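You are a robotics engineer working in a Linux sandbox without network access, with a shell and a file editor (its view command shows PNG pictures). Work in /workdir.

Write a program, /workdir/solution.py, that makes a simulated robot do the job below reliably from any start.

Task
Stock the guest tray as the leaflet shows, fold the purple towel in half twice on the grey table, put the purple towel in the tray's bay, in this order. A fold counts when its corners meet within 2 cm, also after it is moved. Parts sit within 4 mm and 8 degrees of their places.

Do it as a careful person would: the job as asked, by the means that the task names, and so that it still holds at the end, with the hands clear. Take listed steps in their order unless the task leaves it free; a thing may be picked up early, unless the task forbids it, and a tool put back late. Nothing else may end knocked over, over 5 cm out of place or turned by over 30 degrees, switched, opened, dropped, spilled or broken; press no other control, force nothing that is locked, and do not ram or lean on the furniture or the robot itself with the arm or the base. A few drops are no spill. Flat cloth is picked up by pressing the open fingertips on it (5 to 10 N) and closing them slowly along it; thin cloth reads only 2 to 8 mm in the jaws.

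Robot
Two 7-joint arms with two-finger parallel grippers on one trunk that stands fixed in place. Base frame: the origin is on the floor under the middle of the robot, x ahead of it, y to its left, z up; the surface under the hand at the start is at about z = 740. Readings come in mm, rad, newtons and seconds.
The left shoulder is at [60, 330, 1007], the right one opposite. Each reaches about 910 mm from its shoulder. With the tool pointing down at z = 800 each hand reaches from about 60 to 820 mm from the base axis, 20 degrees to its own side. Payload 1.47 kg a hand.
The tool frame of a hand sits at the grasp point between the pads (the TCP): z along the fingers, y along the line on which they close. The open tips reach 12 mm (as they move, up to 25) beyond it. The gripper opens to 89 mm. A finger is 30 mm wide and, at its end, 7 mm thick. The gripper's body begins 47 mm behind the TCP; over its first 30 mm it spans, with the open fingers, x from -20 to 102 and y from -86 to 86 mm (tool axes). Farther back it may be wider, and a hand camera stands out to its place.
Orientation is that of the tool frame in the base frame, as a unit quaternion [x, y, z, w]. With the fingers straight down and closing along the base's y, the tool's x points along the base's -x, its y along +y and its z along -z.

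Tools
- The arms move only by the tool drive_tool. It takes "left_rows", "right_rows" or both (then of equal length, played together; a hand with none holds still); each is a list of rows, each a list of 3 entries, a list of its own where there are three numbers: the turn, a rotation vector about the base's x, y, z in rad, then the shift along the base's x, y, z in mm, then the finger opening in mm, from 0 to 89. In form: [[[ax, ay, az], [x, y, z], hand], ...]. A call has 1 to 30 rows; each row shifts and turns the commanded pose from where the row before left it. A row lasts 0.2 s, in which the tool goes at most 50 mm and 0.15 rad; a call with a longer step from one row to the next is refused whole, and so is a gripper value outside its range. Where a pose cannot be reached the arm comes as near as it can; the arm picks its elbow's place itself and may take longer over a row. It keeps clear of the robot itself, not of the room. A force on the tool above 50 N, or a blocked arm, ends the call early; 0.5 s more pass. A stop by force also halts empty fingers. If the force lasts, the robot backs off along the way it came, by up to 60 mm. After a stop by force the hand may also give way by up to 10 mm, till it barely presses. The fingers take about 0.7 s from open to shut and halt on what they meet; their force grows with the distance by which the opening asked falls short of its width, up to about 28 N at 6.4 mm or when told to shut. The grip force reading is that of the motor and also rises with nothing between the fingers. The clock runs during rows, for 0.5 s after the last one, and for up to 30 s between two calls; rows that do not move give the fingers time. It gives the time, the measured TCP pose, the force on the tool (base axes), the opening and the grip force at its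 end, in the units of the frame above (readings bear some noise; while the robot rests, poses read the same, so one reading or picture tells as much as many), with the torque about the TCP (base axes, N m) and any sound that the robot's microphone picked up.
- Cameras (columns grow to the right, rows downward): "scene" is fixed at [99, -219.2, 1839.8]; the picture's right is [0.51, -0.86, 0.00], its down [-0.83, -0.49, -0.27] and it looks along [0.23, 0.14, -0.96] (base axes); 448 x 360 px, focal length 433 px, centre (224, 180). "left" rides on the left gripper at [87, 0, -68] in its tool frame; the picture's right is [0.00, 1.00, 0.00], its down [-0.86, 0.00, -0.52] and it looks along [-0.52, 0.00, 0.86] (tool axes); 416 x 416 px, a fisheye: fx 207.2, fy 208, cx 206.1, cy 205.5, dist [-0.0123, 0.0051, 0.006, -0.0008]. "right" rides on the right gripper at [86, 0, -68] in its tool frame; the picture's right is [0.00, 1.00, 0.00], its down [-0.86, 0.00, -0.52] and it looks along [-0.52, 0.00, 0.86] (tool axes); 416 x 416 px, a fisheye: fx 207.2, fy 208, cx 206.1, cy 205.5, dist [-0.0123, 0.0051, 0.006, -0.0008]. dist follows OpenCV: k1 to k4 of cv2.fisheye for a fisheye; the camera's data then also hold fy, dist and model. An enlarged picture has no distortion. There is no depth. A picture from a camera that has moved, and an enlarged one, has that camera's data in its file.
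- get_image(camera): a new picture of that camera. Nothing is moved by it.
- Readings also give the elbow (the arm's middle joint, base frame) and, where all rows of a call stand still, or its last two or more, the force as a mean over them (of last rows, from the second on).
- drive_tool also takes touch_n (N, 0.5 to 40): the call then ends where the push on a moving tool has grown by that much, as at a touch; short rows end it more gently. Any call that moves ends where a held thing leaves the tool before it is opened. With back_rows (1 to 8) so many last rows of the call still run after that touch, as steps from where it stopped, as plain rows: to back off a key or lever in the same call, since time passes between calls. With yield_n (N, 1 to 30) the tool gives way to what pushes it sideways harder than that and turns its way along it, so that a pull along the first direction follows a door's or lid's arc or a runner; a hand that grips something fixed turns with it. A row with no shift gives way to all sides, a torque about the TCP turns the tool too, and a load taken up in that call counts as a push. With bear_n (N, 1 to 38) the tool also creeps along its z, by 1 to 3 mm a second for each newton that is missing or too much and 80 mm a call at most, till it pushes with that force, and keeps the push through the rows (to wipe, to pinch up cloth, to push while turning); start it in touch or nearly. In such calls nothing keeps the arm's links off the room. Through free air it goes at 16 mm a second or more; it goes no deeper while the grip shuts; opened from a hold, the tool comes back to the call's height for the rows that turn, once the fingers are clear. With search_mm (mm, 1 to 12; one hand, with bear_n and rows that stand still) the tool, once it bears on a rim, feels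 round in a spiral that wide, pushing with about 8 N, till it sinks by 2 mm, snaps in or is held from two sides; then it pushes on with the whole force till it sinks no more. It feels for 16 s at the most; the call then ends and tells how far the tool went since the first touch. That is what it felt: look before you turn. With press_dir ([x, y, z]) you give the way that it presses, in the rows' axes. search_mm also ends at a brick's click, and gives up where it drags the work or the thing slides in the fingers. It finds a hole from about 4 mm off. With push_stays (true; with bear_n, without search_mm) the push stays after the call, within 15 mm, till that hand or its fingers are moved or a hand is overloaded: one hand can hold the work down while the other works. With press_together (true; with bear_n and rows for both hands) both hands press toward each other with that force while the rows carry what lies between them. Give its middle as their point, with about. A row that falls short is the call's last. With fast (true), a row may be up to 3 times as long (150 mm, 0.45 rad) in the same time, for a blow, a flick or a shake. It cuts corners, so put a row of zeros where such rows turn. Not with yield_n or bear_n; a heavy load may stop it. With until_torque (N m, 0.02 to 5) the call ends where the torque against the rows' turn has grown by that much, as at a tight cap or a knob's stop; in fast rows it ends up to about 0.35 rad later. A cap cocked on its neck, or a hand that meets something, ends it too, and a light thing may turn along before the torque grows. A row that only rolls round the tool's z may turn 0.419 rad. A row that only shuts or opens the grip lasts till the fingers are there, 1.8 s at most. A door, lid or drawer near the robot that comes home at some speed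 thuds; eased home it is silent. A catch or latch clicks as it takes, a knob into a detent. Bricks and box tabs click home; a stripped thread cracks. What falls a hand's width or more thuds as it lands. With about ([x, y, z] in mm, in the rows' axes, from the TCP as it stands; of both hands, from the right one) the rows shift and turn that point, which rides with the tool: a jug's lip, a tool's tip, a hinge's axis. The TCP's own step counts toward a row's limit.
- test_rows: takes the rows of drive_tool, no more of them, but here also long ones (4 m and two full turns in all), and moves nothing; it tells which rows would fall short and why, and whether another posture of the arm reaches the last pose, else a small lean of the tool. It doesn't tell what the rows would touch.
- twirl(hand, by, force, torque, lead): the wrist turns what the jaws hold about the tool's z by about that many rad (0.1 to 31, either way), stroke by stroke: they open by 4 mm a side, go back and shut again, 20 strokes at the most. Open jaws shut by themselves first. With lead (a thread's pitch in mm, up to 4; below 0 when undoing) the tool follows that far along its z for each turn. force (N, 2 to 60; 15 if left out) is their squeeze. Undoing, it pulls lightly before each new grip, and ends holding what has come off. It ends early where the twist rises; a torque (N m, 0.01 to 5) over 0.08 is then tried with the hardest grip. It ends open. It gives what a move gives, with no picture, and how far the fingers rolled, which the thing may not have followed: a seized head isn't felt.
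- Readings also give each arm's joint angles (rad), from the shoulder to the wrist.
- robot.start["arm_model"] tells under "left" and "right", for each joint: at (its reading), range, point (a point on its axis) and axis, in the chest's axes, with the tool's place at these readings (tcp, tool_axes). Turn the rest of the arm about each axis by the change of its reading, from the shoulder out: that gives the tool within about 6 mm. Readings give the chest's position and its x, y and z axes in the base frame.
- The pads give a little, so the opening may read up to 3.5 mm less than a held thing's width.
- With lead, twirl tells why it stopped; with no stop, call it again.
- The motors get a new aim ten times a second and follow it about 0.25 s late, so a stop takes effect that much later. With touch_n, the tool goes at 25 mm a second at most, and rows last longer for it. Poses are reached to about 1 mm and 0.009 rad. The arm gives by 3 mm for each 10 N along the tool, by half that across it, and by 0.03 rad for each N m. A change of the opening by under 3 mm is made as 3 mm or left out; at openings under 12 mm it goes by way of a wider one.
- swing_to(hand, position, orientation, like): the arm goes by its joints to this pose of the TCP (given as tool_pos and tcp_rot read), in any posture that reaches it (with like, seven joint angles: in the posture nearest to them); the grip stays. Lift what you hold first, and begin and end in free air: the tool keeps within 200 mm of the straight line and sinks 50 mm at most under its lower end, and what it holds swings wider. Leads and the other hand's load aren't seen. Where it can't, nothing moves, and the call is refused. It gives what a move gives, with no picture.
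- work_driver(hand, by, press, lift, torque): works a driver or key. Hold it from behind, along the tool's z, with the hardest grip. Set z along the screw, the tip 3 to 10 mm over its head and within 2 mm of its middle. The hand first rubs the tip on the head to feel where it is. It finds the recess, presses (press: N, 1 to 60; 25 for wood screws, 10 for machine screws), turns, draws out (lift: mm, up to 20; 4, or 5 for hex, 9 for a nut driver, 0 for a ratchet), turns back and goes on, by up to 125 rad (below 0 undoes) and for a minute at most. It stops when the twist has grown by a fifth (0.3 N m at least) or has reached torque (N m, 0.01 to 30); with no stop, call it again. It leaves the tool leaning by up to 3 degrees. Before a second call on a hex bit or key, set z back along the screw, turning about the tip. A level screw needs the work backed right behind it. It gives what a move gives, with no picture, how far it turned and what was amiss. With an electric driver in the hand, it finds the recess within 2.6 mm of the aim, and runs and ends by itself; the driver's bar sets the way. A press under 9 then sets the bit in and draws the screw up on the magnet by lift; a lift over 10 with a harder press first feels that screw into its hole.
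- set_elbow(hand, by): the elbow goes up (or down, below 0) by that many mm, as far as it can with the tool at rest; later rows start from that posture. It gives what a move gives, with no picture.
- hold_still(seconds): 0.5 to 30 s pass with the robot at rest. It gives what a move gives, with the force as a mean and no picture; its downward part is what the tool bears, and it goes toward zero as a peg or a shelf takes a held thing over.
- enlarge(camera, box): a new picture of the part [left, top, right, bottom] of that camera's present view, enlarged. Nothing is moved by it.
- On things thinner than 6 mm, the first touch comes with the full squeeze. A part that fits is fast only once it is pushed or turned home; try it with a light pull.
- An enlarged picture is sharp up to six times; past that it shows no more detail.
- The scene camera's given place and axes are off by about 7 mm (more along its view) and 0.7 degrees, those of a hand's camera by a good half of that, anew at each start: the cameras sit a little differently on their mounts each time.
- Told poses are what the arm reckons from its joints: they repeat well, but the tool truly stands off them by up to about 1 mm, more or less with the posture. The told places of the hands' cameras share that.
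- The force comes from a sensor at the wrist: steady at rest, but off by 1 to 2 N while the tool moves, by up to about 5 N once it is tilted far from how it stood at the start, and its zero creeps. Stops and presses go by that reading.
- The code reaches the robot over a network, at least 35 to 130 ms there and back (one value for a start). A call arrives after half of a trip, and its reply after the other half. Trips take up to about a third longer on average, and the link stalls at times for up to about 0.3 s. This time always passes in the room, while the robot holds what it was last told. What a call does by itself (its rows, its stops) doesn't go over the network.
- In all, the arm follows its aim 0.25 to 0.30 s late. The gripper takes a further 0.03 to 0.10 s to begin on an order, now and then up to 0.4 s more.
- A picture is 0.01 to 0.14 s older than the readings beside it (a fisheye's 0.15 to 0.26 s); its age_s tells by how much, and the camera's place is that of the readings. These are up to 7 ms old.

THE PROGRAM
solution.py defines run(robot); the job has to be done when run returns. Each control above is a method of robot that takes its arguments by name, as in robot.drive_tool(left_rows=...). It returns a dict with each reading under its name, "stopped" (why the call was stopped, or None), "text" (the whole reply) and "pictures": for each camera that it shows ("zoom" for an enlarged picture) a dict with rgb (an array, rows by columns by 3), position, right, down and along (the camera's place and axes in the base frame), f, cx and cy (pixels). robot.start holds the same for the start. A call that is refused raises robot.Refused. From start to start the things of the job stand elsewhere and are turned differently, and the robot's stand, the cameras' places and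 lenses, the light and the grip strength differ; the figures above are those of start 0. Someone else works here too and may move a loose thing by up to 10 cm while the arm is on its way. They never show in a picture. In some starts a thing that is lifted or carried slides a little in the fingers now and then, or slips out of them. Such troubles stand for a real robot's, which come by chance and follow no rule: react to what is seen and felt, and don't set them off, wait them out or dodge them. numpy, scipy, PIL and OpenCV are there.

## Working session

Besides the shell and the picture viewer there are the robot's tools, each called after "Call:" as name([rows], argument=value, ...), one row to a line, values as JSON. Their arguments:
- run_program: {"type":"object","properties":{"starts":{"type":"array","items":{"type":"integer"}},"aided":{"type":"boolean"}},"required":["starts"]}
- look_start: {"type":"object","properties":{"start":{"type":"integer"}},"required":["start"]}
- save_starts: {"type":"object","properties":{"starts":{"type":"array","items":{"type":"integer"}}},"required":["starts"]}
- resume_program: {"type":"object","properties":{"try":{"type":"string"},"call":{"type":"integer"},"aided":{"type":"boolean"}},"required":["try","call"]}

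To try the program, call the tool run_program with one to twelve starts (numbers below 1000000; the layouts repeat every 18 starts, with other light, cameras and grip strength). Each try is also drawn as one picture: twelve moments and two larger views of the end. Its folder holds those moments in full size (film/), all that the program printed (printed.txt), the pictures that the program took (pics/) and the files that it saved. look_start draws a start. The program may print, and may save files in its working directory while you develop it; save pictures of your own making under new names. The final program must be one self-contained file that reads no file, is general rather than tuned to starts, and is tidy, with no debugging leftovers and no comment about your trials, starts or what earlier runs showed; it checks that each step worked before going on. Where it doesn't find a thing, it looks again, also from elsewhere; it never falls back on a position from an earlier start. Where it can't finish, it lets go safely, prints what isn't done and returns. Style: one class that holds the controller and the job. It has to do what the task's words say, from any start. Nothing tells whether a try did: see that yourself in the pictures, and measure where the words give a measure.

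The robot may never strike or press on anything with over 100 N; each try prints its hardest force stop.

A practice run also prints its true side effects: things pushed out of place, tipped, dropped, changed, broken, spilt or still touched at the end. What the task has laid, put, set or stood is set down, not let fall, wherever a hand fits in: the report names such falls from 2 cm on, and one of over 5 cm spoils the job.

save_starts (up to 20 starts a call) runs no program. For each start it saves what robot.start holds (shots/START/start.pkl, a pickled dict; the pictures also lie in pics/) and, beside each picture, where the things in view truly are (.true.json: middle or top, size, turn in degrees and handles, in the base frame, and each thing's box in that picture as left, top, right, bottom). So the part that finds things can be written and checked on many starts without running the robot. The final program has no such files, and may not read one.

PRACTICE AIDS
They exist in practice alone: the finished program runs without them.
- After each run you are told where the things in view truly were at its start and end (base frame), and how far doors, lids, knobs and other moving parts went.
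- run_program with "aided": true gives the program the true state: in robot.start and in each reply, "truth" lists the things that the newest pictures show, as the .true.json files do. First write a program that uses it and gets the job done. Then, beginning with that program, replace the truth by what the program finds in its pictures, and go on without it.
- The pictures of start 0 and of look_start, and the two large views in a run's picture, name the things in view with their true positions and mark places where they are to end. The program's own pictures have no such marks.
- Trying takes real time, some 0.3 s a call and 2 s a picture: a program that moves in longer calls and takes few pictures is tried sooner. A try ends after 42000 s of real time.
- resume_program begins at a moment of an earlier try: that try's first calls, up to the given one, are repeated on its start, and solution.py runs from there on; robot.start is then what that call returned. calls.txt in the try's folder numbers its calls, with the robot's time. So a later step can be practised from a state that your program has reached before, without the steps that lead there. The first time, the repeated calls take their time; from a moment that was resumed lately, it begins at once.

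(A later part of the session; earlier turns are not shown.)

```bash
cd /workdir; ls; wc -l src/*; cat src/a_geometry.py src/b_models.py
```

```text
__pycache__
b1.py
b2.py
b3.py
build.sh
cv.sh
dev
exp1.py
last.sh
last1.sh
lg.sh
mk.py
mont.py
pics
runs
sb.py
shots
show.sh
sm.py
solution.py
src
src_v1
src_v10
src_v11
src_v12
src_v13
src_v14
src_v2
src_v3
src_v4
src_v5
src_v6
src_v7
src_v8
src_v9
start0
v
vw.sh
x1.py
  147 src/a_geometry.py
   69 src/b_models.py
  200 src/c_vision.py
  309 src/d_find.py
  270 src/d_plan.py
   86 src/e_cloth.py
  678 src/f_job.py
 1759 total
"""Stock the guest tray, fold the purple towel twice and lay it in the tray's bay.

Lengths are in mm and angles in rad. A pose is a 4x4 matrix. Everything is found with the hand
cameras, by fitting the outlines of simple solid models to the edges in their pictures.
"""
from contextlib import suppress
from functools import lru_cache
from itertools import permutations, product
from types import SimpleNamespace

import cv2
import numpy as np
from scipy import fft, ndimage
from scipy.spatial.transform import Rotation

TABLE = 740.0
UP = np.array([0.0, 0.0, 1.0])
HANDS = ("left", "right")


# ---------------------------------------------------------------------------------------- geometry

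def unit(vector):
    vector = np.asarray(vector, float)
    return vector / (np.linalg.norm(vector, axis=-1, keepdims=True) + 1e-12)


def wrap(angle):
    return (angle + np.pi) % (2 * np.pi) - np.pi


def heading(vector):
    return np.arctan2(vector[1], vector[0])


def turn(vector):
    return Rotation.from_rotvec(vector).as_matrix()


def turn_between(first, second):
    """The rotation vector, in base axes, that takes one pose's orientation to another's."""
    return Rotation.from_matrix(second[:3, :3] @ first[:3, :3].T).as_rotvec()


def close_to(first, second, slack):
    """Whether two poses agree within a distance, and within the turn that moves a point 80 mm off as far."""
    shift, angle = np.linalg.norm([(first - second)[:3, 3], turn_between(first, second)], axis=1)
    return shift < slack and angle < slack / 80


def arc_between(first, second):
    """The shortest rotation vector that takes one direction to another."""
    axis = np.cross(first, second)
    return unit(axis) * np.arctan2(np.linalg.norm(axis), first @ second)


def frame(position=(0, 0, 0), rotation=np.eye(3)):
    pose = np.eye(4)
    pose[:3, :3], pose[:3, 3] = rotation, position
    return pose


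def shifted(pose, shift):
    return frame(pose[:3, 3] + shift, pose[:3, :3])


def inverse(pose):
    return frame(-pose[:3, 3] @ pose[:3, :3], pose[:3, :3].T)


def outward(pose, points):
    """Points given in a pose's frame, as seen from outside it."""
    return np.asarray(points) @ pose[:3, :3].T + pose[:3, 3]


def inward(pose, points):
    return (np.asarray(points) - pose[:3, 3]) @ pose[:3, :3]


def block(x, y, z, radius=0):
    """An upright box with rounded corners, from its spans: middle, half sizes and radius."""
    spans = np.array([x, y, z], float)
    return np.r_[spans.mean(1), np.ptp(spans, axis=1) / 2, radius]


def box_corners(half):
    return np.array(list(product((-1, 1), repeat=3))) * half


def distance(blocks, points):
    """Signed distance from points to the nearest of some blocks."""
    out = np.abs(points[..., None, :] - blocks[:, :3]) - blocks[:, 3:6]
    radius = blocks[:, 6]
    x, y, z = out[..., 0] + radius, out[..., 1] + radius, out[..., 2]
    side = np.hypot(np.maximum(x, 0), np.maximum(y, 0)) + np.minimum(np.maximum(x, y), 0) - radius
    return (np.hypot(np.maximum(side, 0), np.maximum(z, 0)) + np.minimum(np.maximum(side, z), 0)).min(-1)


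def rim(length, width, z, radius=0, x=0, y=0):
    """The corners of a level rectangle with rounded corners."""
    angles = np.linspace(0, np.pi / 2, 7 if radius else 1)
    points = []
    for quarter, (sx, sy) in enumerate(((1, 1), (-1, 1), (-1, -1), (1, -1))):
        for angle in angles + quarter * np.pi / 2:
            points.append([x + sx * (length / 2 - radius) + radius * np.cos(angle),
                           y + sy * (width / 2 - radius) + radius * np.sin(angle), z])
    return np.array(points)


def circle(radius, z, x=0, y=0):
    return rim(2 * radius, 2 * radius, z, radius, x, y)


def along(corners, spacing):
    """Evenly spaced points on a closed polygon, and its direction at each."""
    steps = np.roll(corners, -1, 0) - corners
    lengths = np.linalg.norm(steps, axis=1)
    ends = np.cumsum(lengths)
    places = np.arange(spacing / 2, ends[-1], spacing)
    side = np.searchsorted(ends, places)
    directions = unit(steps[side])
    return corners[side] + directions * (places - ends[side] + lengths[side])[:, None], directions


def surface_points(blocks, spacing):
    points = []
    for solid in blocks:
        for z in np.linspace(-solid[5], solid[5], int(2 * solid[5] / spacing) + 2):
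            points.append(along(rim(*2 * solid[3:5], solid[2] + z, solid[6], *solid[:2]), spacing / 2)[0])
    return np.concatenate(points)


def fingertip(opening):
    """How far the fingertips reach beyond the TCP."""
    return float(np.interp(opening, [0, 15, 28, 44, 56, 70, 89], [24.6, 25.2, 25.1, 23.7, 22, 18.8, 12.5]))


def gripper_blocks(opening):
    """The gripper, its camera and the wrist, in the tool frame."""
    tip, gap = fingertip(opening), opening / 2
    blocks = [block((-20, 37), (-52, 52), (-150, -47), 15), block((30, 102), (-26, 26), (-112, -47)),
              block((-53, -30), (-25, 25), (-115, -75)), block((-52, 52), (-52, 52), (-290, -140), 50)]
    for side in (-1, 1):
        for wide, thick, near, far in ((15, 8, 0, 10), (15, 12, 10, 30), (16, 20, 30, 40), (19, 30, 40, 52),
                                       (19, 41, 52, 85)):
            blocks.append(block((-wide, wide), (side * gap, side * (gap + thick)), (tip - far, tip - near)))
    return np.array(blocks)


# ------------------------------------------------------------------------------------------ models

def make_shape(blocks, hulls=(), lines=(), spacing=3.0, halo=1.5, **more):
    """Blocks give the bulk, hulls the silhouette and lines the edges that show from above."""
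    blocks = np.array(blocks)
    return SimpleNamespace(blocks=blocks, hulls=[np.concatenate(hull) for hull in hulls], lines=list(lines),
                           half=(np.abs(blocks[:, :3]) + blocks[:, 3:6]).max(0), spacing=spacing, halo=halo, **more)


def make_thing(name, pose):
    return SimpleNamespace(name=name, shape=SHAPES[name], pose=pose, support=0.0, seen=0, rating=0.0)


BOTTLES = ("yellow", "pink", "green")
FLAT = ("dish", "rack", "soap")
ROUND = (*BOTTLES, "mug")
PARTS = (*FLAT, *ROUND)
GROUNDS = ("board", "towel", "tray")
# Ratings above which a thing is taken to be there, and above which there is no need to look further.
SURE, PLAIN = 0.3, 0.48
RINGS = ((87.5, 101.9), (123.1, 61.8), (51.9, 61.8))
SEATS = {"dish": (87.5, -85.7, 28), "rack": (87.5, -85.7, 26.5), "soap": (87.5, -85.7, 45), "mug": (87.5, -5.4, 48)}
BAY = (-54.5, 0, 7)
SLATS = (-30, -10, 10, 30)
# Hue, its tolerance (both in degrees) and the least saturation, in Lab colours with the table as grey.
COLOURS = {"yellow": (89, 10, 0.45), "pink": (16, 22, 0.2), "green": (136, 20, 0.25), "mug": (-90, 22, 0.1),
           "soap": (69, 8, 0.39), "board": (70, 12, 0.18), "towel": (-48, 16, 0.22), "cream": (70, 60, 0.032),
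           "pale pink": (0, 22, 0.06)}
TRAY_BLOCKS = [block((-145, 145), (-125, 125), (0, 7)), block((30, 145), (-125, 125), (0, 24.5)),
               block((-145, -139), (-125, 125), (0, 24.5)), block((-145, 30), (119, 125), (0, 24.5)),
               block((-145, 30), (-125, -119), (0, 24.5))]
DECK_LINES = [circle(26.7, 24.6, 87.5, -5.4), rim(90.5, 60.3, 25, 0, 87.5, -85.7), rim(115, 173, 25, 0, 87.5, 38.3),
              *(circle(radius, 25.25, *ring) for ring in RINGS for radius in (20.7, 15.5))]
SHAPES = {
    "fingers": make_shape(
        [block((0, 1), (0, 1), (-99, -98))], spacing=1.5,
        hulls=[[rim(28.8, 6.5, 11.7, 0, -1.1, 49.05 * side), rim(28.8, 9, -12, 0, -1.1, 50.3 * side)]
               for side in (-1, 1)]),
    "tray": make_shape(TRAY_BLOCKS, [[rim(290, 250, 1), rim(290, 250, 24.5)]], DECK_LINES, halo=-1),
    "deck": make_shape(TRAY_BLOCKS, lines=DECK_LINES),
    "board": make_shape([block((-150, 150), (-85, 85), (0, 9))], lines=[rim(300, 170, 9)], spacing=6.0, halo=-1),
    "leaflet": make_shape([block((0.5 * z - 3, 200), (-250, 250), (z, z + 30)) for z in range(0, 270, 30)]),
    "walls": make_shape([block((-900, 900), span, (0, 900)) for span in ((15, 500), (-1950, -1470))]),
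    "towel": make_shape([block((-173, 173), (-123, 123), (0, 4))], halo=-9),
    "bundle": make_shape([block((-68, 68), (-50, 50), (-50, 50))]),
    "dish": make_shape(
        [block((-42.5, 42.5), (-28, 28), (-9, -6), 8)]
        + [block((-37, 37), (25.4 * side, 28 * side), (-9, 9)) for side in (-1, 1)]
        + [block((39.9 * side, 42.5 * side), (-23, 23), (-9, 9)) for side in (-1, 1)],
        hulls=[[rim(85, 56, 8.6, 8), rim(84, 55, -8, 8)]], lines=[rim(85, 56, 8.6, 8), rim(79.8, 50.8, 9, 6)]),
    "rack": make_shape(
        [block((x - 5, x + 5), (-22, 22), (0, 4.5)) for x in SLATS]
        + [block((-35, 35), (y - 3, y + 3), (-4.5, 0)) for y in (-15, 15)],
        lines=[rim(9.6, 43.8, 4.5, x=x) for x in SLATS]),
    "soap": make_shape(
        [block((-31, 31), (-20, 20), (-7, 7), 8), block((-25, 25), (-14, 14), (-13, 13), 3)],
        hulls=[[rim(45.5 + 17 * np.cos(a), 23.5 + 17 * np.cos(a), side * (5 + 8.25 * np.sin(a)), 0.1 + 8.5 * np.cos(a))
                for a in np.linspace(0, np.pi / 2, 5) for side in (-1, 1)]]),
    "mug": make_shape(
        [block((-28.3, 28.3), (-28.3, 28.3), (20, 41), 28.3), block((-25, 25), (-25, 25), (-41, 20), 25)],
        hulls=[[circle(28.6, 41), circle(25, -41)]], lines=[circle(28.6, 41), circle(25.5, 41)]),
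    **dict.fromkeys(BOTTLES, make_shape(
        [block((-14, 14), (-14, 14), (-41, 22), 14), block((-10, 10), (-10, 10), (22, 41), 10)],
        hulls=[[circle(13, -41), circle(14, -38), circle(14, 21), circle(10.4, 26)],
               [circle(10.3, 27), circle(10.3, 40.6)]],
        lines=[circle(10.3, 40.6)], spacing=2.0)),
}
```

```bash
cd /workdir; cat src/c_vision.py
```

```text
# ------------------------------------------------------------------------------------------ vision

# How far the shift and the turn of a free thing, and of one that rests level, may be from a guess.
FREE_DOUBT = (9, 9, 5, 0.1, 0.1, 0.3)
LEVEL_DOUBT = (9, 9, 0.01, 1e-4, 1e-4, 0.3)
# How far edges are looked for, round by round, when the guess is a close one.
SHORT_REACHES = (3, 2, 1.2, 1)


def eye_pose(view):
    return view.tool @ view.camera.correction @ view.mount


def project(view, points):
    """Pixel places of points; those behind the camera land far outside the picture."""
    x, y, z = np.moveaxis(inward(eye_pose(view), points), -1, 0)
    if view.fisheye is None:
        scale = 1 / np.maximum(z, 1e-3)
    else:
        off = np.hypot(x, y) + 1e-9
        angle = np.minimum(np.arctan2(off, z), 1.6)
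        square, (k1, k2, k3, k4) = angle * angle, view.fisheye
        scale = angle * (1 + square * (k1 + square * (k2 + square * (k3 + square * k4)))) / off
    return np.stack([x * scale, y * scale], -1) * view.focal + view.centre


def sample(image, pixels):
    places = np.clip(pixels - 0.5, -9, 999).astype(np.float32)
    return cv2.remap(image, places, None, cv2.INTER_LINEAR)


def make_view(picture, camera, tool, opening):
    """A picture with its camera, in Lab colours, and the part of it that shows the room."""
    axes = Rotation.from_matrix(np.array([picture[name] for name in ("right", "down", "along")]).T).as_matrix()
    view = SimpleNamespace(mount=inverse(tool) @ frame(picture["position"], axes), camera=camera, tool=tool,
                           focal=np.array([picture["f"], picture.get("fy", picture["f"])]),
                           centre=np.array([picture["cx"], picture["cy"]]),
                           fisheye=np.array(picture["dist"]) if picture.get("model") else None)
    rgb = cv2.GaussianBlur(np.asarray(picture["rgb"], np.float32), (0, 0), 0.7)
    rows, columns = np.indices(rgb.shape[:2])
    room = np.ones(rgb.shape[:2], np.uint8)
    if view.fisheye is not None:
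        room[np.hypot(columns - view.centre[0], rows - view.centre[1]) > 1.07 * view.focal[0]] = 0
        room[rows > view.centre[1] + 0.6 * view.focal[1]] = 0
    for solid in (block((-60, 38), (-52, 52), (-48, -46)), *gripper_blocks(opening)[4:]):
        corners = solid[:3] + box_corners(solid[3:6] + 1)
        pixels = np.clip(project(view, outward(tool, corners)), -9999, 9999)
        cv2.fillConvexPoly(room, cv2.convexHull(pixels.astype(np.int32)), 0)
    view.room = cv2.erode(room, np.ones((5, 5), np.uint8), borderValue=0).astype(np.float32)
    if camera.grey is None:
        camera.grey = table_grey(view, rgb)
    view.rgb = rgb * (0.55 / camera.grey)
    view.lab = cv2.cvtColor(np.clip(view.rgb * 0.75, 0, 1), cv2.COLOR_RGB2Lab)
    view.exposed = ((view.lab[..., 0] > 5) & (rgb.max(2) < 240)).astype(np.float32)
    view.bright = (view.lab[..., 0] > 34) & (rgb[..., 1] < 248)
    view.colours = {}
    return view


def table_grey(view, rgb):
    """The colour of the grey table in a wide picture: the commonest of its pale colours."""
    ground = ground_grid(eye_pose(view)[:2, 3], 260, 5, TABLE)
    pixels = project(view, ground)
    colours = sample(rgb, pixels)[sample(view.room, pixels) > 0.5]
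    pale = colours[(np.ptp(colours, axis=1) < 0.27 * colours.max(1)) & (colours.max(1) > 60)]
    pale = pale[pale.sum(1) >= np.percentile(pale.sum(1), 35)]
    return np.median(pale, 0).astype(np.float32)


def ground_grid(middle, reach, cell, z):
    """A level grid of points; x grows with the column and y with the row."""
    x, y = np.meshgrid(*(at + np.arange(-far, far + cell / 2, cell) for at, far in zip(middle, np.ones(2) * reach)))
    return np.stack([x, y, np.full_like(x, z, float)], -1)


def outline(shape, eye):
    """Points and directions of the edges that a shape shows to an eye in its own frame."""
    loops = [line for line in shape.lines if eye[2] > line[0, 2] + 5 or not shape.hulls]
    for hull in shape.hulls:
        rays = hull - eye
        ahead = unit(rays.mean(0))
        right = unit(np.cross(ahead, [0.31, 0.55, 0.13]))
        flat = rays @ np.c_[right, np.cross(ahead, right)] / np.maximum(rays @ ahead, 1)[:, None]
        loops.append(hull[cv2.convexHull(flat.astype(np.float32), returnPoints=False)[:, 0]])
    points, directions = zip(*(along(loop, shape.spacing) for loop in loops))
    return np.concatenate(points), np.concatenate(directions)


def in_sight(view, points, thing, others):
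    """Which points on a thing are hidden neither by the gripper, nor by itself or others."""
    seen = sample(view.room, project(view, points)[None])[0] > 0.5
    eye = eye_pose(view)[:3, 3]
    rays = points[:, None] + unit(eye - points)[:, None] * np.r_[2.5, 5, 8:130:7][:, None]
    for other in [thing] + [other for other in others if other is not thing]:
        local = inward(other.pose, rays[seen])
        near = (np.abs(local) < other.shape.half + 3).all(-1)
        hidden = np.zeros(near.shape, bool)
        hidden[near] = distance(other.shape.blocks, local[near]) < (-0.7 if other is thing else other.shape.halo)
        seen[seen] = ~hidden.any(1)
    return seen


def match_edges(view, thing, others, reach):
    """For each visible point of a thing's outline, the likeliest edge within reach in a picture.

    Gives the points, the growth of their image offset per mm, that offset and the edge's clearness.
    """
    points, directions = outline(thing.shape, inward(thing.pose, eye_pose(view)[:3, 3]))
    points, directions = outward(thing.pose, points), directions @ thing.pose[:3, :3].T
    seen = in_sight(view, points, thing, others)
    if seen.sum() < 8:
        return None
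    points, directions = points[seen], directions[seen]
    pixels = project(view, points)
    slopes = project(view, points[:, None] + np.eye(3)) - pixels[:, None]
    tangents = unit(np.einsum("ni,nij->nj", directions, slopes))
    normals = tangents[:, ::-1] * [-1, 1]
    growth = np.einsum("nij,nj->ni", slopes, normals)
    span = max(2.0, reach * np.median(np.linalg.norm(growth, axis=1)))
    steps = np.arange(-np.ceil(span) - 2, np.ceil(span) + 3)
    strips = [sample(view.lab, (pixels + side * tangents)[:, None] + normals[:, None] * steps[:, None])
              for side in (-1.5, 0, 1.5)]
    across = np.linalg.norm(np.gradient(sum(strips) / 3, axis=1), axis=2)
    lengthwise = np.linalg.norm(strips[2] - strips[0], axis=2) / 3
    before, middle, after = across[:, :-2], across[:, 1:-1], across[:, 2:]
    strength = np.maximum(middle - 1.5 * lengthwise[:, 1:-1], 0) ** 2
    clearness = strength / (strength + 0.8 ** 2) * ((middle >= before) & (middle > after))
    best = np.argmax(clearness * middle ** 0.3 * np.exp(-2 * (steps[1:-1] / span) ** 2), axis=1)
    before, middle, after, clearness = (v[np.arange(len(best)), best] for v in (before, middle, after, clearness))
    offset = steps[1:-1][best] + np.clip((after - before) / (2 * (2 * middle - before - after) + 1e-6), -1, 1)
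    return points, growth, offset, clearness


def fit(things, views, others=(), reaches=(5, 3, 2, 1.2, 1), doubt=FREE_DOUBT, axes=np.eye(3), camera=None):
    """Move things until their outlines lie on the edges in the views, and rate each by its support.

    doubt tells how far shift and turn, in the given axes, may depart from the first guess. With a
    camera, the place of that camera on its hand is found too.
    """
    size = 6 * len(things) + 6
    stiffness = np.diag(1 / np.r_[np.tile(doubt, len(things)), np.ones(6)] ** 2)
    frames = np.kron(np.eye(size // 3), axes)
    stiffness = frames @ stiffness @ frames.T
    if camera:
        stiffness[-6:, -6:] = camera.stiffness
    gone = np.zeros(size)
    for reach in reaches:
        equations, offsets, weights, spans = [], [], [], []
        for index, thing in enumerate(things):
            support = count = 0
            for view in views:
                matches = match_edges(view, thing, others, reach)
                if matches is None:
                    continue
                points, growth, offset, clearness = matches
                scale = np.linalg.norm(growth, axis=1)
                noise = np.hypot(0.4, 0.2 * scale)
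                rows = np.zeros((len(points), size))
                rows[:, 6 * index:6 * index + 6] = np.c_[growth, np.cross(points - thing.pose[:3, 3], growth)]
                if view.camera is camera:
                    local = growth @ view.tool[:3, :3]
                    rows[:, -6:] = -np.c_[local, np.cross(inward(view.tool, points), local)]
                equations.append(rows / noise[:, None])
                offsets.append(offset / noise)
                weights.append(clearness / 6)
                spans.append(np.maximum(1, reach * scale / noise / 3))
                support += np.sum(clearness * np.exp(-(offset / noise / 2.5) ** 2))
                count += len(points)
            thing.support, thing.seen = support / (count + 15), count
        if not equations:
            return None
        equations, offsets, weights, spans = map(np.concatenate, (equations, offsets, weights, spans))
        step = np.zeros(size)
        for tighten in (2, 1, 1, 1):
            weighted = equations.T * (weights / (1 + ((equations @ step - offsets) / spans / tighten) ** 2))
            firmness = weighted @ equations + stiffness
            step = np.linalg.solve(firmness, weighted @ offsets - stiffness @ gone)
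        gone += step
        for thing, move in zip(things, step.reshape(-1, 6)):
            thing.pose = frame(thing.pose[:3, 3] + move[:3], turn(move[3:]) @ thing.pose[:3, :3])
        if camera:
            camera.correction = frame(step[-6:-3], turn(step[-3:])) @ camera.correction
    return firmness[-6:, -6:]


def calibrate_on_fingers(views):
    """Find a camera's place from its open fingers, which alone stay dark in all its wide pictures."""
    view = SimpleNamespace(**vars(views[0]))
    camera = view.camera
    lightness = np.minimum(np.max([each.lab[..., 0] for each in views], 0), 30)
    view.lab, view.room = np.dstack([lightness] * 3), np.ones_like(view.room)
    fingers = make_thing("fingers", view.tool)
    camera.stiffness = np.diag(1 / np.array([6, 4, 6, 0.002, 0.002, 0.003]) ** 2)
    firmness = fit([fingers], [view], reaches=(14, 10, 7, 5, 3, 2, 1), doubt=[1e-4] * 3 + [1e-6] * 3, camera=camera)
    if fingers.support > 0.35:
        camera.stiffness = 4 * firmness
    else:
        camera.correction = np.eye(4)
```

```bash
cd /workdir; cat src/d_find.py
```

```text
def colour_map(view, name):
    """How much each pixel has the colour of a thing, from 0 to 1."""
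    if name not in view.colours:
        hue, tolerance, saturation = COLOURS[name]
        light, a, b = np.moveaxis(view.lab, -1, 0)
        off = np.abs(wrap(np.arctan2(b, a) - np.radians(hue))) / np.radians(tolerance)
        vivid = np.hypot(a, b) / (light + 16) / saturation
        share = np.clip(2.5 - 2 * off, 0, 1) * np.clip(5 * vivid - 4.5, 0, 1) * (light > 4)
        view.colours[name] = share.astype(np.float32)
    return view.colours[name]


def mosaic(views, name, ground):
    """How much the points of a grid have the colour of a thing, as a mean over views."""
    total, count = 0, 0.2
    for view in views:
        pixels = project(view, ground)
        room = sample(view.room, pixels)
        total, count = total + room * sample(colour_map(view, name), pixels), count + room
    return total / count


def peaks(scores, count, apart):
    """Layer, row and column of the best few separate maxima in a stack of score maps."""
    best, found = scores.max(0), []
    for _ in range(count):
        row, column = np.unravel_index(best.argmax(), best.shape)
        found.append((scores[:, row, column].argmax(), row, column))
        best[max(row - apart, 0):row + apart + 1, max(column - apart, 0):column + apart + 1] = -9
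    return found


def spectra(stencils, shape):
    """Fourier transforms that slide centred stencils over a map of some shape."""
    half = stencils.shape[1] // 2
    padded = np.zeros((len(stencils), *(fft.next_fast_len(side + half + 1) for side in shape)), np.complex64)
    padded[:, :2 * half + 1, :2 * half + 1] = stencils
    return fft.fft2(np.roll(padded, (-half, -half), (1, 2))).conj()


def slide(transforms, field):
    spectrum = fft.fft2(field.astype(np.complex64), transforms.shape[1:])
    return np.array([fft.ifft2(spectrum * each)[:len(field), :field.shape[1]].real for each in transforms])


def outline_scores(points, directions, views, ground, yaws):
    """How well a level outline, at each yaw and place of a grid, meets edges that run its way."""
    cell = ground[0, 1, 0] - ground[0, 0, 0]
    size = int(np.linalg.norm(points[:, :2], axis=1).max() / cell) + 2
    stencils = np.zeros((len(yaws), 2 * size + 1, 2 * size + 1), np.complex64)
    for stencil, spin in zip(stencils, np.exp(1j * yaws)):
        places = (points[:, 0] + 1j * points[:, 1]) * spin / cell + size * (1 + 1j)
        normals = 1j * (directions[:, 0] + 1j * directions[:, 1]) * spin
        np.add.at(stencil, (np.rint(places.imag).astype(int), np.rint(places.real).astype(int)), normals ** 2)
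    transforms = spectra(stencils / len(points), ground.shape[:2])
    scores, cover = np.zeros((len(yaws), *ground.shape[:2]), np.float32), 0.7
    for view in views:
        pixels = project(view, ground)
        weight = sample(view.room, pixels) * np.clip(2.2 * unit(eye_pose(view)[:3, 3] - ground)[..., 2] - 0.9, 0, 1)
        down, across = np.gradient(sample(view.lab, pixels), axis=(0, 1))
        field = ((across + 1j * down) ** 2).sum(2)
        field = ndimage.gaussian_filter(field / (np.abs(field) + 1.2 ** 2) * weight, 0.7)
        for score, match in zip(scores, slide(transforms, field)):
            score += 0.25 * match + 0.75 * cv2.dilate(match, np.ones((5, 5), np.uint8))
        cover = cover + ndimage.uniform_filter(weight, size)
    return scores / cover.astype(np.float32)


def beside(thing, points, margin):
    """Which points lie off the ground that a level thing covers."""
    return (np.abs(inward(thing.pose, points)) > thing.shape.half + margin)[..., :2].any(-1)


def outline_guesses(name, views, zone, others):
    """Level poses within a zone at which a flat thing's outline shows."""
    shape = SHAPES[name]
    points, directions = outline(shape, np.array([0, 0, 5000.0]))
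    top = 5 if name == "soap" else points[:, 2].max()
    middle = (points.max(0) + points.min(0)) * [0.5, 0.5, 0] + UP * top
    large = name in ("tray", "board")
    yaws = np.radians(np.arange(0, 360 if name == "tray" else 180, 3 if large else 6))
    ground = ground_grid(*zone, 3 if large else 2, TABLE + top)
    if not large:
        heights = ground_height(ground.reshape(-1, 3), others).reshape(ground.shape[:2])
        ground[..., 2] += shape.half[2] + np.maximum(heights - TABLE, 7)
    scores = outline_scores(points - middle, directions, views, ground, yaws)
    colour = "board" if name == "rack" else name
    if colour in COLOURS:
        scores *= 0.2 + ndimage.uniform_filter(mosaic(views, colour, ground), int(shape.half[1] / 2))
    for thing in others:
        if thing.name == "leaflet":
            scores *= inward(thing.pose, ground)[..., 0] < -12
        elif thing.name == "tray" and large:
            scores *= beside(thing, ground, 10)
        elif thing.name in PARTS and not large:
            scores[:, (np.abs(inward(thing.pose, ground)) < thing.shape.half + 8).all(-1)] *= 0.6
    return [frame(ground[row, column], turn(UP * yaws[layer])) @ frame(-middle)
            for layer, row, column in peaks(scores, 3 if large else 6, 10)]


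def colour_guesses(name, views, zone):
    """Standing and lying poses within a zone that would fill a round thing with its colour."""
    radius = SHAPES[name].half[0]
    standing = np.mean([mosaic(views, name, ground_grid(*zone, 2, TABLE + z)) for z in (25, 45, 65, 85)], 0)
    ground = ground_grid(*zone, 2, TABLE + 4 + radius)
    flat = mosaic(views, name, ground)
    guesses = [frame([*ground[row, column, :2], TABLE + 48])
               for _, row, column in peaks(cv2.GaussianBlur(standing, (0, 0), radius / 4)[None], 2, 12)
               if standing[row, column] > 0.25]
    yaws = np.radians(np.arange(0, 180, 7.5))
    stencils = np.array([(np.abs(ground_grid((0, 0), 50, 2, 0) @ turn(UP * yaw)) < [41, radius, 1]).all(2)
                         for yaw in yaws])
    scores = slide(spectra(stencils / stencils.sum((1, 2), keepdims=True), flat.shape), flat)
    for layer, row, column in peaks(scores, 2, 25):
        if scores[layer, row, column] > 0.3:
            guesses += [frame(ground[row, column], turn(UP * yaws[layer]) @ turn([0, way * np.pi / 2, 0]))
                        for way in (-1, 1)]
    return guesses


def colour_share(thing, colour, views, others):
    """The share of a thing's visible outside that has a colour, glare and deep shade left aside."""
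    hits = count = 0
    for view in views:
        points, _ = outline(thing.shape, inward(thing.pose, eye_pose(view)[:3, 3]))
        points = outward(thing.pose, points)
        points = points[in_sight(view, points, thing, others)]
        if len(points):
            inside = project(view, 0.75 * points + 0.25 * thing.pose[:3, 3])[None]
            hits += sample(colour_map(view, colour) * view.exposed, inside).sum()
            count += sample(view.exposed, inside).sum()
    return (hits + 2) / (count + 5)


def rating(thing, views, others):
    """How well a fitted thing agrees with the views; above SURE it is taken to be there."""
    share = colour_share(thing, thing.name, views, others) if thing.name in COLOURS else 1
    if thing.name == "dish":
        share = 1 - colour_share(thing, "board", views, others)
    return thing.support * min(1, share / 0.6)


def refit(name, pose, views, others, reaches=(7, 5, 3, 2, 1.2), **options):
    """A thing fitted to the views from a first guess, with its rating."""
    thing, others = make_thing(name, pose), [other for other in others if other.name != name]
    options.setdefault("doubt", FREE_DOUBT if name in PARTS else LEVEL_DOUBT)
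    fit([thing], views, others, reaches, **options)
    thing.rating = rating(thing, views, others)
    return thing


def refit_expected(name, pose, views, others, departures, **options):
    """Like refit, for a part that is expected close to a pose but may have made one of some departures."""
    expected = refit(name, pose, views, others, SHORT_REACHES, **options)
    departed = best_of(refit(name, departure @ pose, views, others, **options) for departure in departures)
    return departed if departed.rating > 1.12 * expected.rating else expected


def refit_held(name, pose, views, others, tool):
    """Like refit, for a part in the jaws, which may have slid down or tipped between them but can't have risen."""
    options = dict(doubt=(5, 0.6, 5, 0.02, 0.2, 0.02), axes=tool[:3, :3])
    slides = [tool @ frame(UP * down, turn([0, pitch, 0])) @ inverse(tool)
              for down, pitch in ((0, 0), (7, 0), (3, 0.2), (3, -0.2), (15, 0)) if down < GRIP_DEPTH.get(name, 20)]
    thing = refit_expected(name, pose, views, others, slides, **options)
    across, _, down = (thing.pose - pose)[:3, 3] @ tool[:3, :3]
    if name in FLAT and (down < -3 or abs(across) > 7):
        return refit(name, pose, views, others, SHORT_REACHES, **options)
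    return thing


def ground_height(points, things):
    """The height of the table, with the board, towel or tray on it, under each of some points."""
    heights = np.full(len(points), TABLE)
    for ground in (thing for thing in things if thing.name in GROUNDS):
        blocks = ground.shape.blocks
        over = (np.abs(inward(ground.pose, points)[:, None] - blocks[:, :3]) < blocks[:, 3:6])[..., :2].all(2)
        heights += (over * (blocks[:, 2] + blocks[:, 5])).max(1)
    return heights


def levelled(name, pose, others):
    """The nearest pose in which a part rests level on the ground under its middle, or in its seat."""
    axis, half = pose[:3, 2], SHAPES[name].half
    standing = abs(axis[2]) > 0.7
    rotation = turn(arc_between(axis, UP * np.sign(axis[2]) if standing else unit(axis * [1, 1, 0]))) @ pose[:3, :3]
    height = ground_height(pose[None, :3, 3], others)[0] + (half[2] if standing else half[0] - 3 * (name == "mug"))
    for tray in (thing for thing in others if thing.name == "tray" and name in FLAT):
        if np.linalg.norm((inward(tray.pose, pose[:3, 3]) - SEATS[name])[:2]) < 7:
            height = TABLE + SEATS[name][2]
    return frame([*pose[:2, 3], height], rotation)


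def refit_resting(name, pose, views, others):
    """Like refit, but a part is tried both level and leaning, as it does over the board's edge."""
    # The rack also looks much the same one slat further on.
    steps = (0, -20, 20) if name == "rack" else (0,)
    tries = [refit(name, pose @ frame([step, 0, 0]), views, others) for step in steps]
    level = levelled(name, best_of(tries).pose, others)
    if name in FLAT:
        tries += [refit(name, level @ frame(rotation=turn(lean)), views, others)
                  for lean in ([0.22, 0, 0], [-0.22, 0, 0], [0, 0.22, 0], [0, -0.22, 0])]
    best = best_of(tries)
    resting = refit(name, level, views, others, doubt=LEVEL_DOUBT)
    if resting.rating > 0.88 * best.rating:
        return resting
    points = outward(best.pose, surface_points(best.shape.blocks, 8))
    sunk = (ground_height(points, [other for other in others if other.name != "tray"]) - points[:, 2]).max()
    best.pose = shifted(best.pose, UP * np.clip(sunk - 1, 0, 4))
    return best


def best_of(things):
    return max(things, key=lambda thing: thing.rating)


def find(name, views, zone, others, hints=()):
    """A thing as found within a zone (middle and reach) or at one of some likely poses; see its rating."""
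    if name in ROUND:
        guesses = [levelled(name, guess, others) for guess in colour_guesses(name, views, zone)]
    else:
        guesses = outline_guesses(name, views, zone, others)
    found = [refit(name, guess, views, others) for guess in guesses] or [make_thing(name, frame([*zone[0], TABLE]))]
    best = refit_resting(name, best_of(found).pose, views, others) if name in PARTS else best_of(found)
    return best_of([best, *(refit(name, hint, views, others) for hint in hints)])


def find_seats(tray, views):
    """Where the leaflet puts each part, in the tray's frame; a bottle goes into the ring of its colour."""
    def agreement(rings):
        return sum(mosaic(views, name, outward(tray.pose, circle(18, 25, *ring))[None]).mean()
                   for name, ring in zip(BOTTLES, rings))
    rings = max(permutations(RINGS), key=agreement)
    places = {**SEATS, **{name: (*ring, 48) for name, ring in zip(BOTTLES, rings)}}
    return {name: frame(place) for name, place in places.items()}


def find_leaflet(views, tray):
    """The leaflet, from where its cream and brown paper begins behind the other things."""
    ground, yaws = ground_grid((660, -100), (140, 520), 4, TABLE + 2), np.radians(np.arange(-20, 21, 2.0))
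    paper = np.maximum(mosaic(views, "cream", ground), mosaic(views, "board", ground)) * beside(tray, ground, 30)
    x, y, _ = np.moveaxis(np.array([ground_grid((0, 0), 272, 4, 0) @ turn(UP * yaw) for yaw in yaws]), -1, 0)
    stencils = 2.0 * ((x > 2) & (x < 40) & (np.abs(y) < 210)) - ((np.abs(x) < 40) & (np.abs(y) < 250))
    layer, row, column = peaks(slide(spectra(stencils, paper.shape), paper), 1, 1)[0]
    return make_thing("leaflet", frame([*ground[row, column, :2], TABLE], turn(UP * yaws[layer])))


def find_walls(views):
    """The walls beside the table, from where its grey gives way to cream on the left."""
    ground, surplus = ground_grid((500, 580), (160, 180), 4, TABLE), 0
    for view in views:
        pixels = project(view, ground)
        surplus = surplus + (sample(view.room, pixels) * (sample(colour_map(view, "cream"), pixels) - 0.6)).sum(1)
    return make_thing("walls", frame([500, ground[np.cumsum(surplus).argmin(), 0, 1], TABLE]))


def find_brink(views):
    """The x of the table's near edge, where the dark floor gives way to it."""
    ground = ground_grid((260, -100), (120, 400), 2, TABLE)
    total, count = 0, 0.1
    for view in views:
        pixels = project(view, ground)
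        room = sample(view.room, pixels)
        total, count = total + room * sample(view.lab[..., 0], pixels), count + room
    light = np.median(total / count, 0)
    rise = np.diff(light[:-10]).argmax()
    return ground[0, rise + (light[rise:] > 0.9 * light[rise + 8]).argmax(), 0]


def find_towel(views, height, yaw=None):
    """The towel with its size and corners (near left, near right, far right, far left), or None."""
    ground = ground_grid((450, -100), (300, 600), 2, TABLE + height)
    purple = cv2.morphologyEx((mosaic(views, "towel", ground) > 0.5).astype(np.uint8), cv2.MORPH_OPEN, np.ones((3, 3)))
    joined = cv2.morphologyEx(purple, cv2.MORPH_CLOSE, np.ones((23, 23)))
    borders, _ = cv2.findContours(joined, cv2.RETR_EXTERNAL, cv2.CHAIN_APPROX_NONE)
    border = max(borders, key=cv2.contourArea, default=None)
    if border is None or cv2.contourArea(border) < 800:
        return None
    points = ground[border[:, 0, 1], border[:, 0, 0]]
    yaw = wrap(4 * np.radians(cv2.minAreaRect(border)[2])) / 4 if yaw is None else yaw
    axes = frame(rotation=turn(UP * yaw))
    local, corners = inward(axes, points), []
    for diagonal in np.array([[-1, 1, 0], [-1, -1, 0], [1, -1, 0], [1, 1, 0]]):
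        corner = local[(local @ diagonal).argmax()].copy()
        inside = (corner - local) * diagonal
        for axis in (0, 1):
            edge = (inside[:, axis] < 12) & (np.abs(inside[:, 1 - axis] - 32) < 20)
            corner[axis] = local[edge, axis].mean() if edge.any() else corner[axis]
        corners.append(corner - 1.5 * diagonal)
    corners = outward(axes, corners)
    ahead = corners[2] + corners[3] - corners[0] - corners[1]
    towel = make_thing("towel", frame([*corners.mean(0)[:2], TABLE], turn(UP * heading(ahead))))
    towel.corners, towel.border = corners, points
    towel.size = np.ptp(inward(towel.pose, points), axis=0)[:2] - 4
    towel.rating = 4 * cv2.contourArea(border) / np.prod(towel.size + 4)
    return towel


def towel_misfit(towel, views, height):
    """How long a stretch shows ground just inside the towel's known border, or purple just outside it."""
    diagonals = np.sign(inward(towel.pose, towel.corners))[:, :2] @ towel.pose[:3, :2].T
    inner, outer = (along(towel.corners * [1, 1, 0] + margin * diagonals, 4)[0] + UP * TABLE for margin in (-12, 12))
    stretch = 0
    for view in views:
        bare, purple = view.room * (colour_map(view, "towel") < 0.3), view.room * (colour_map(view, "towel") > 0.7)
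        stretch += 4 * sample(bare, project(view, inner + UP * height / 3)[None]).sum()
        stretch += 4 * sample(purple, project(view, outer + [[UP * 0], [UP * height]])).min(0).sum()
    return stretch
```

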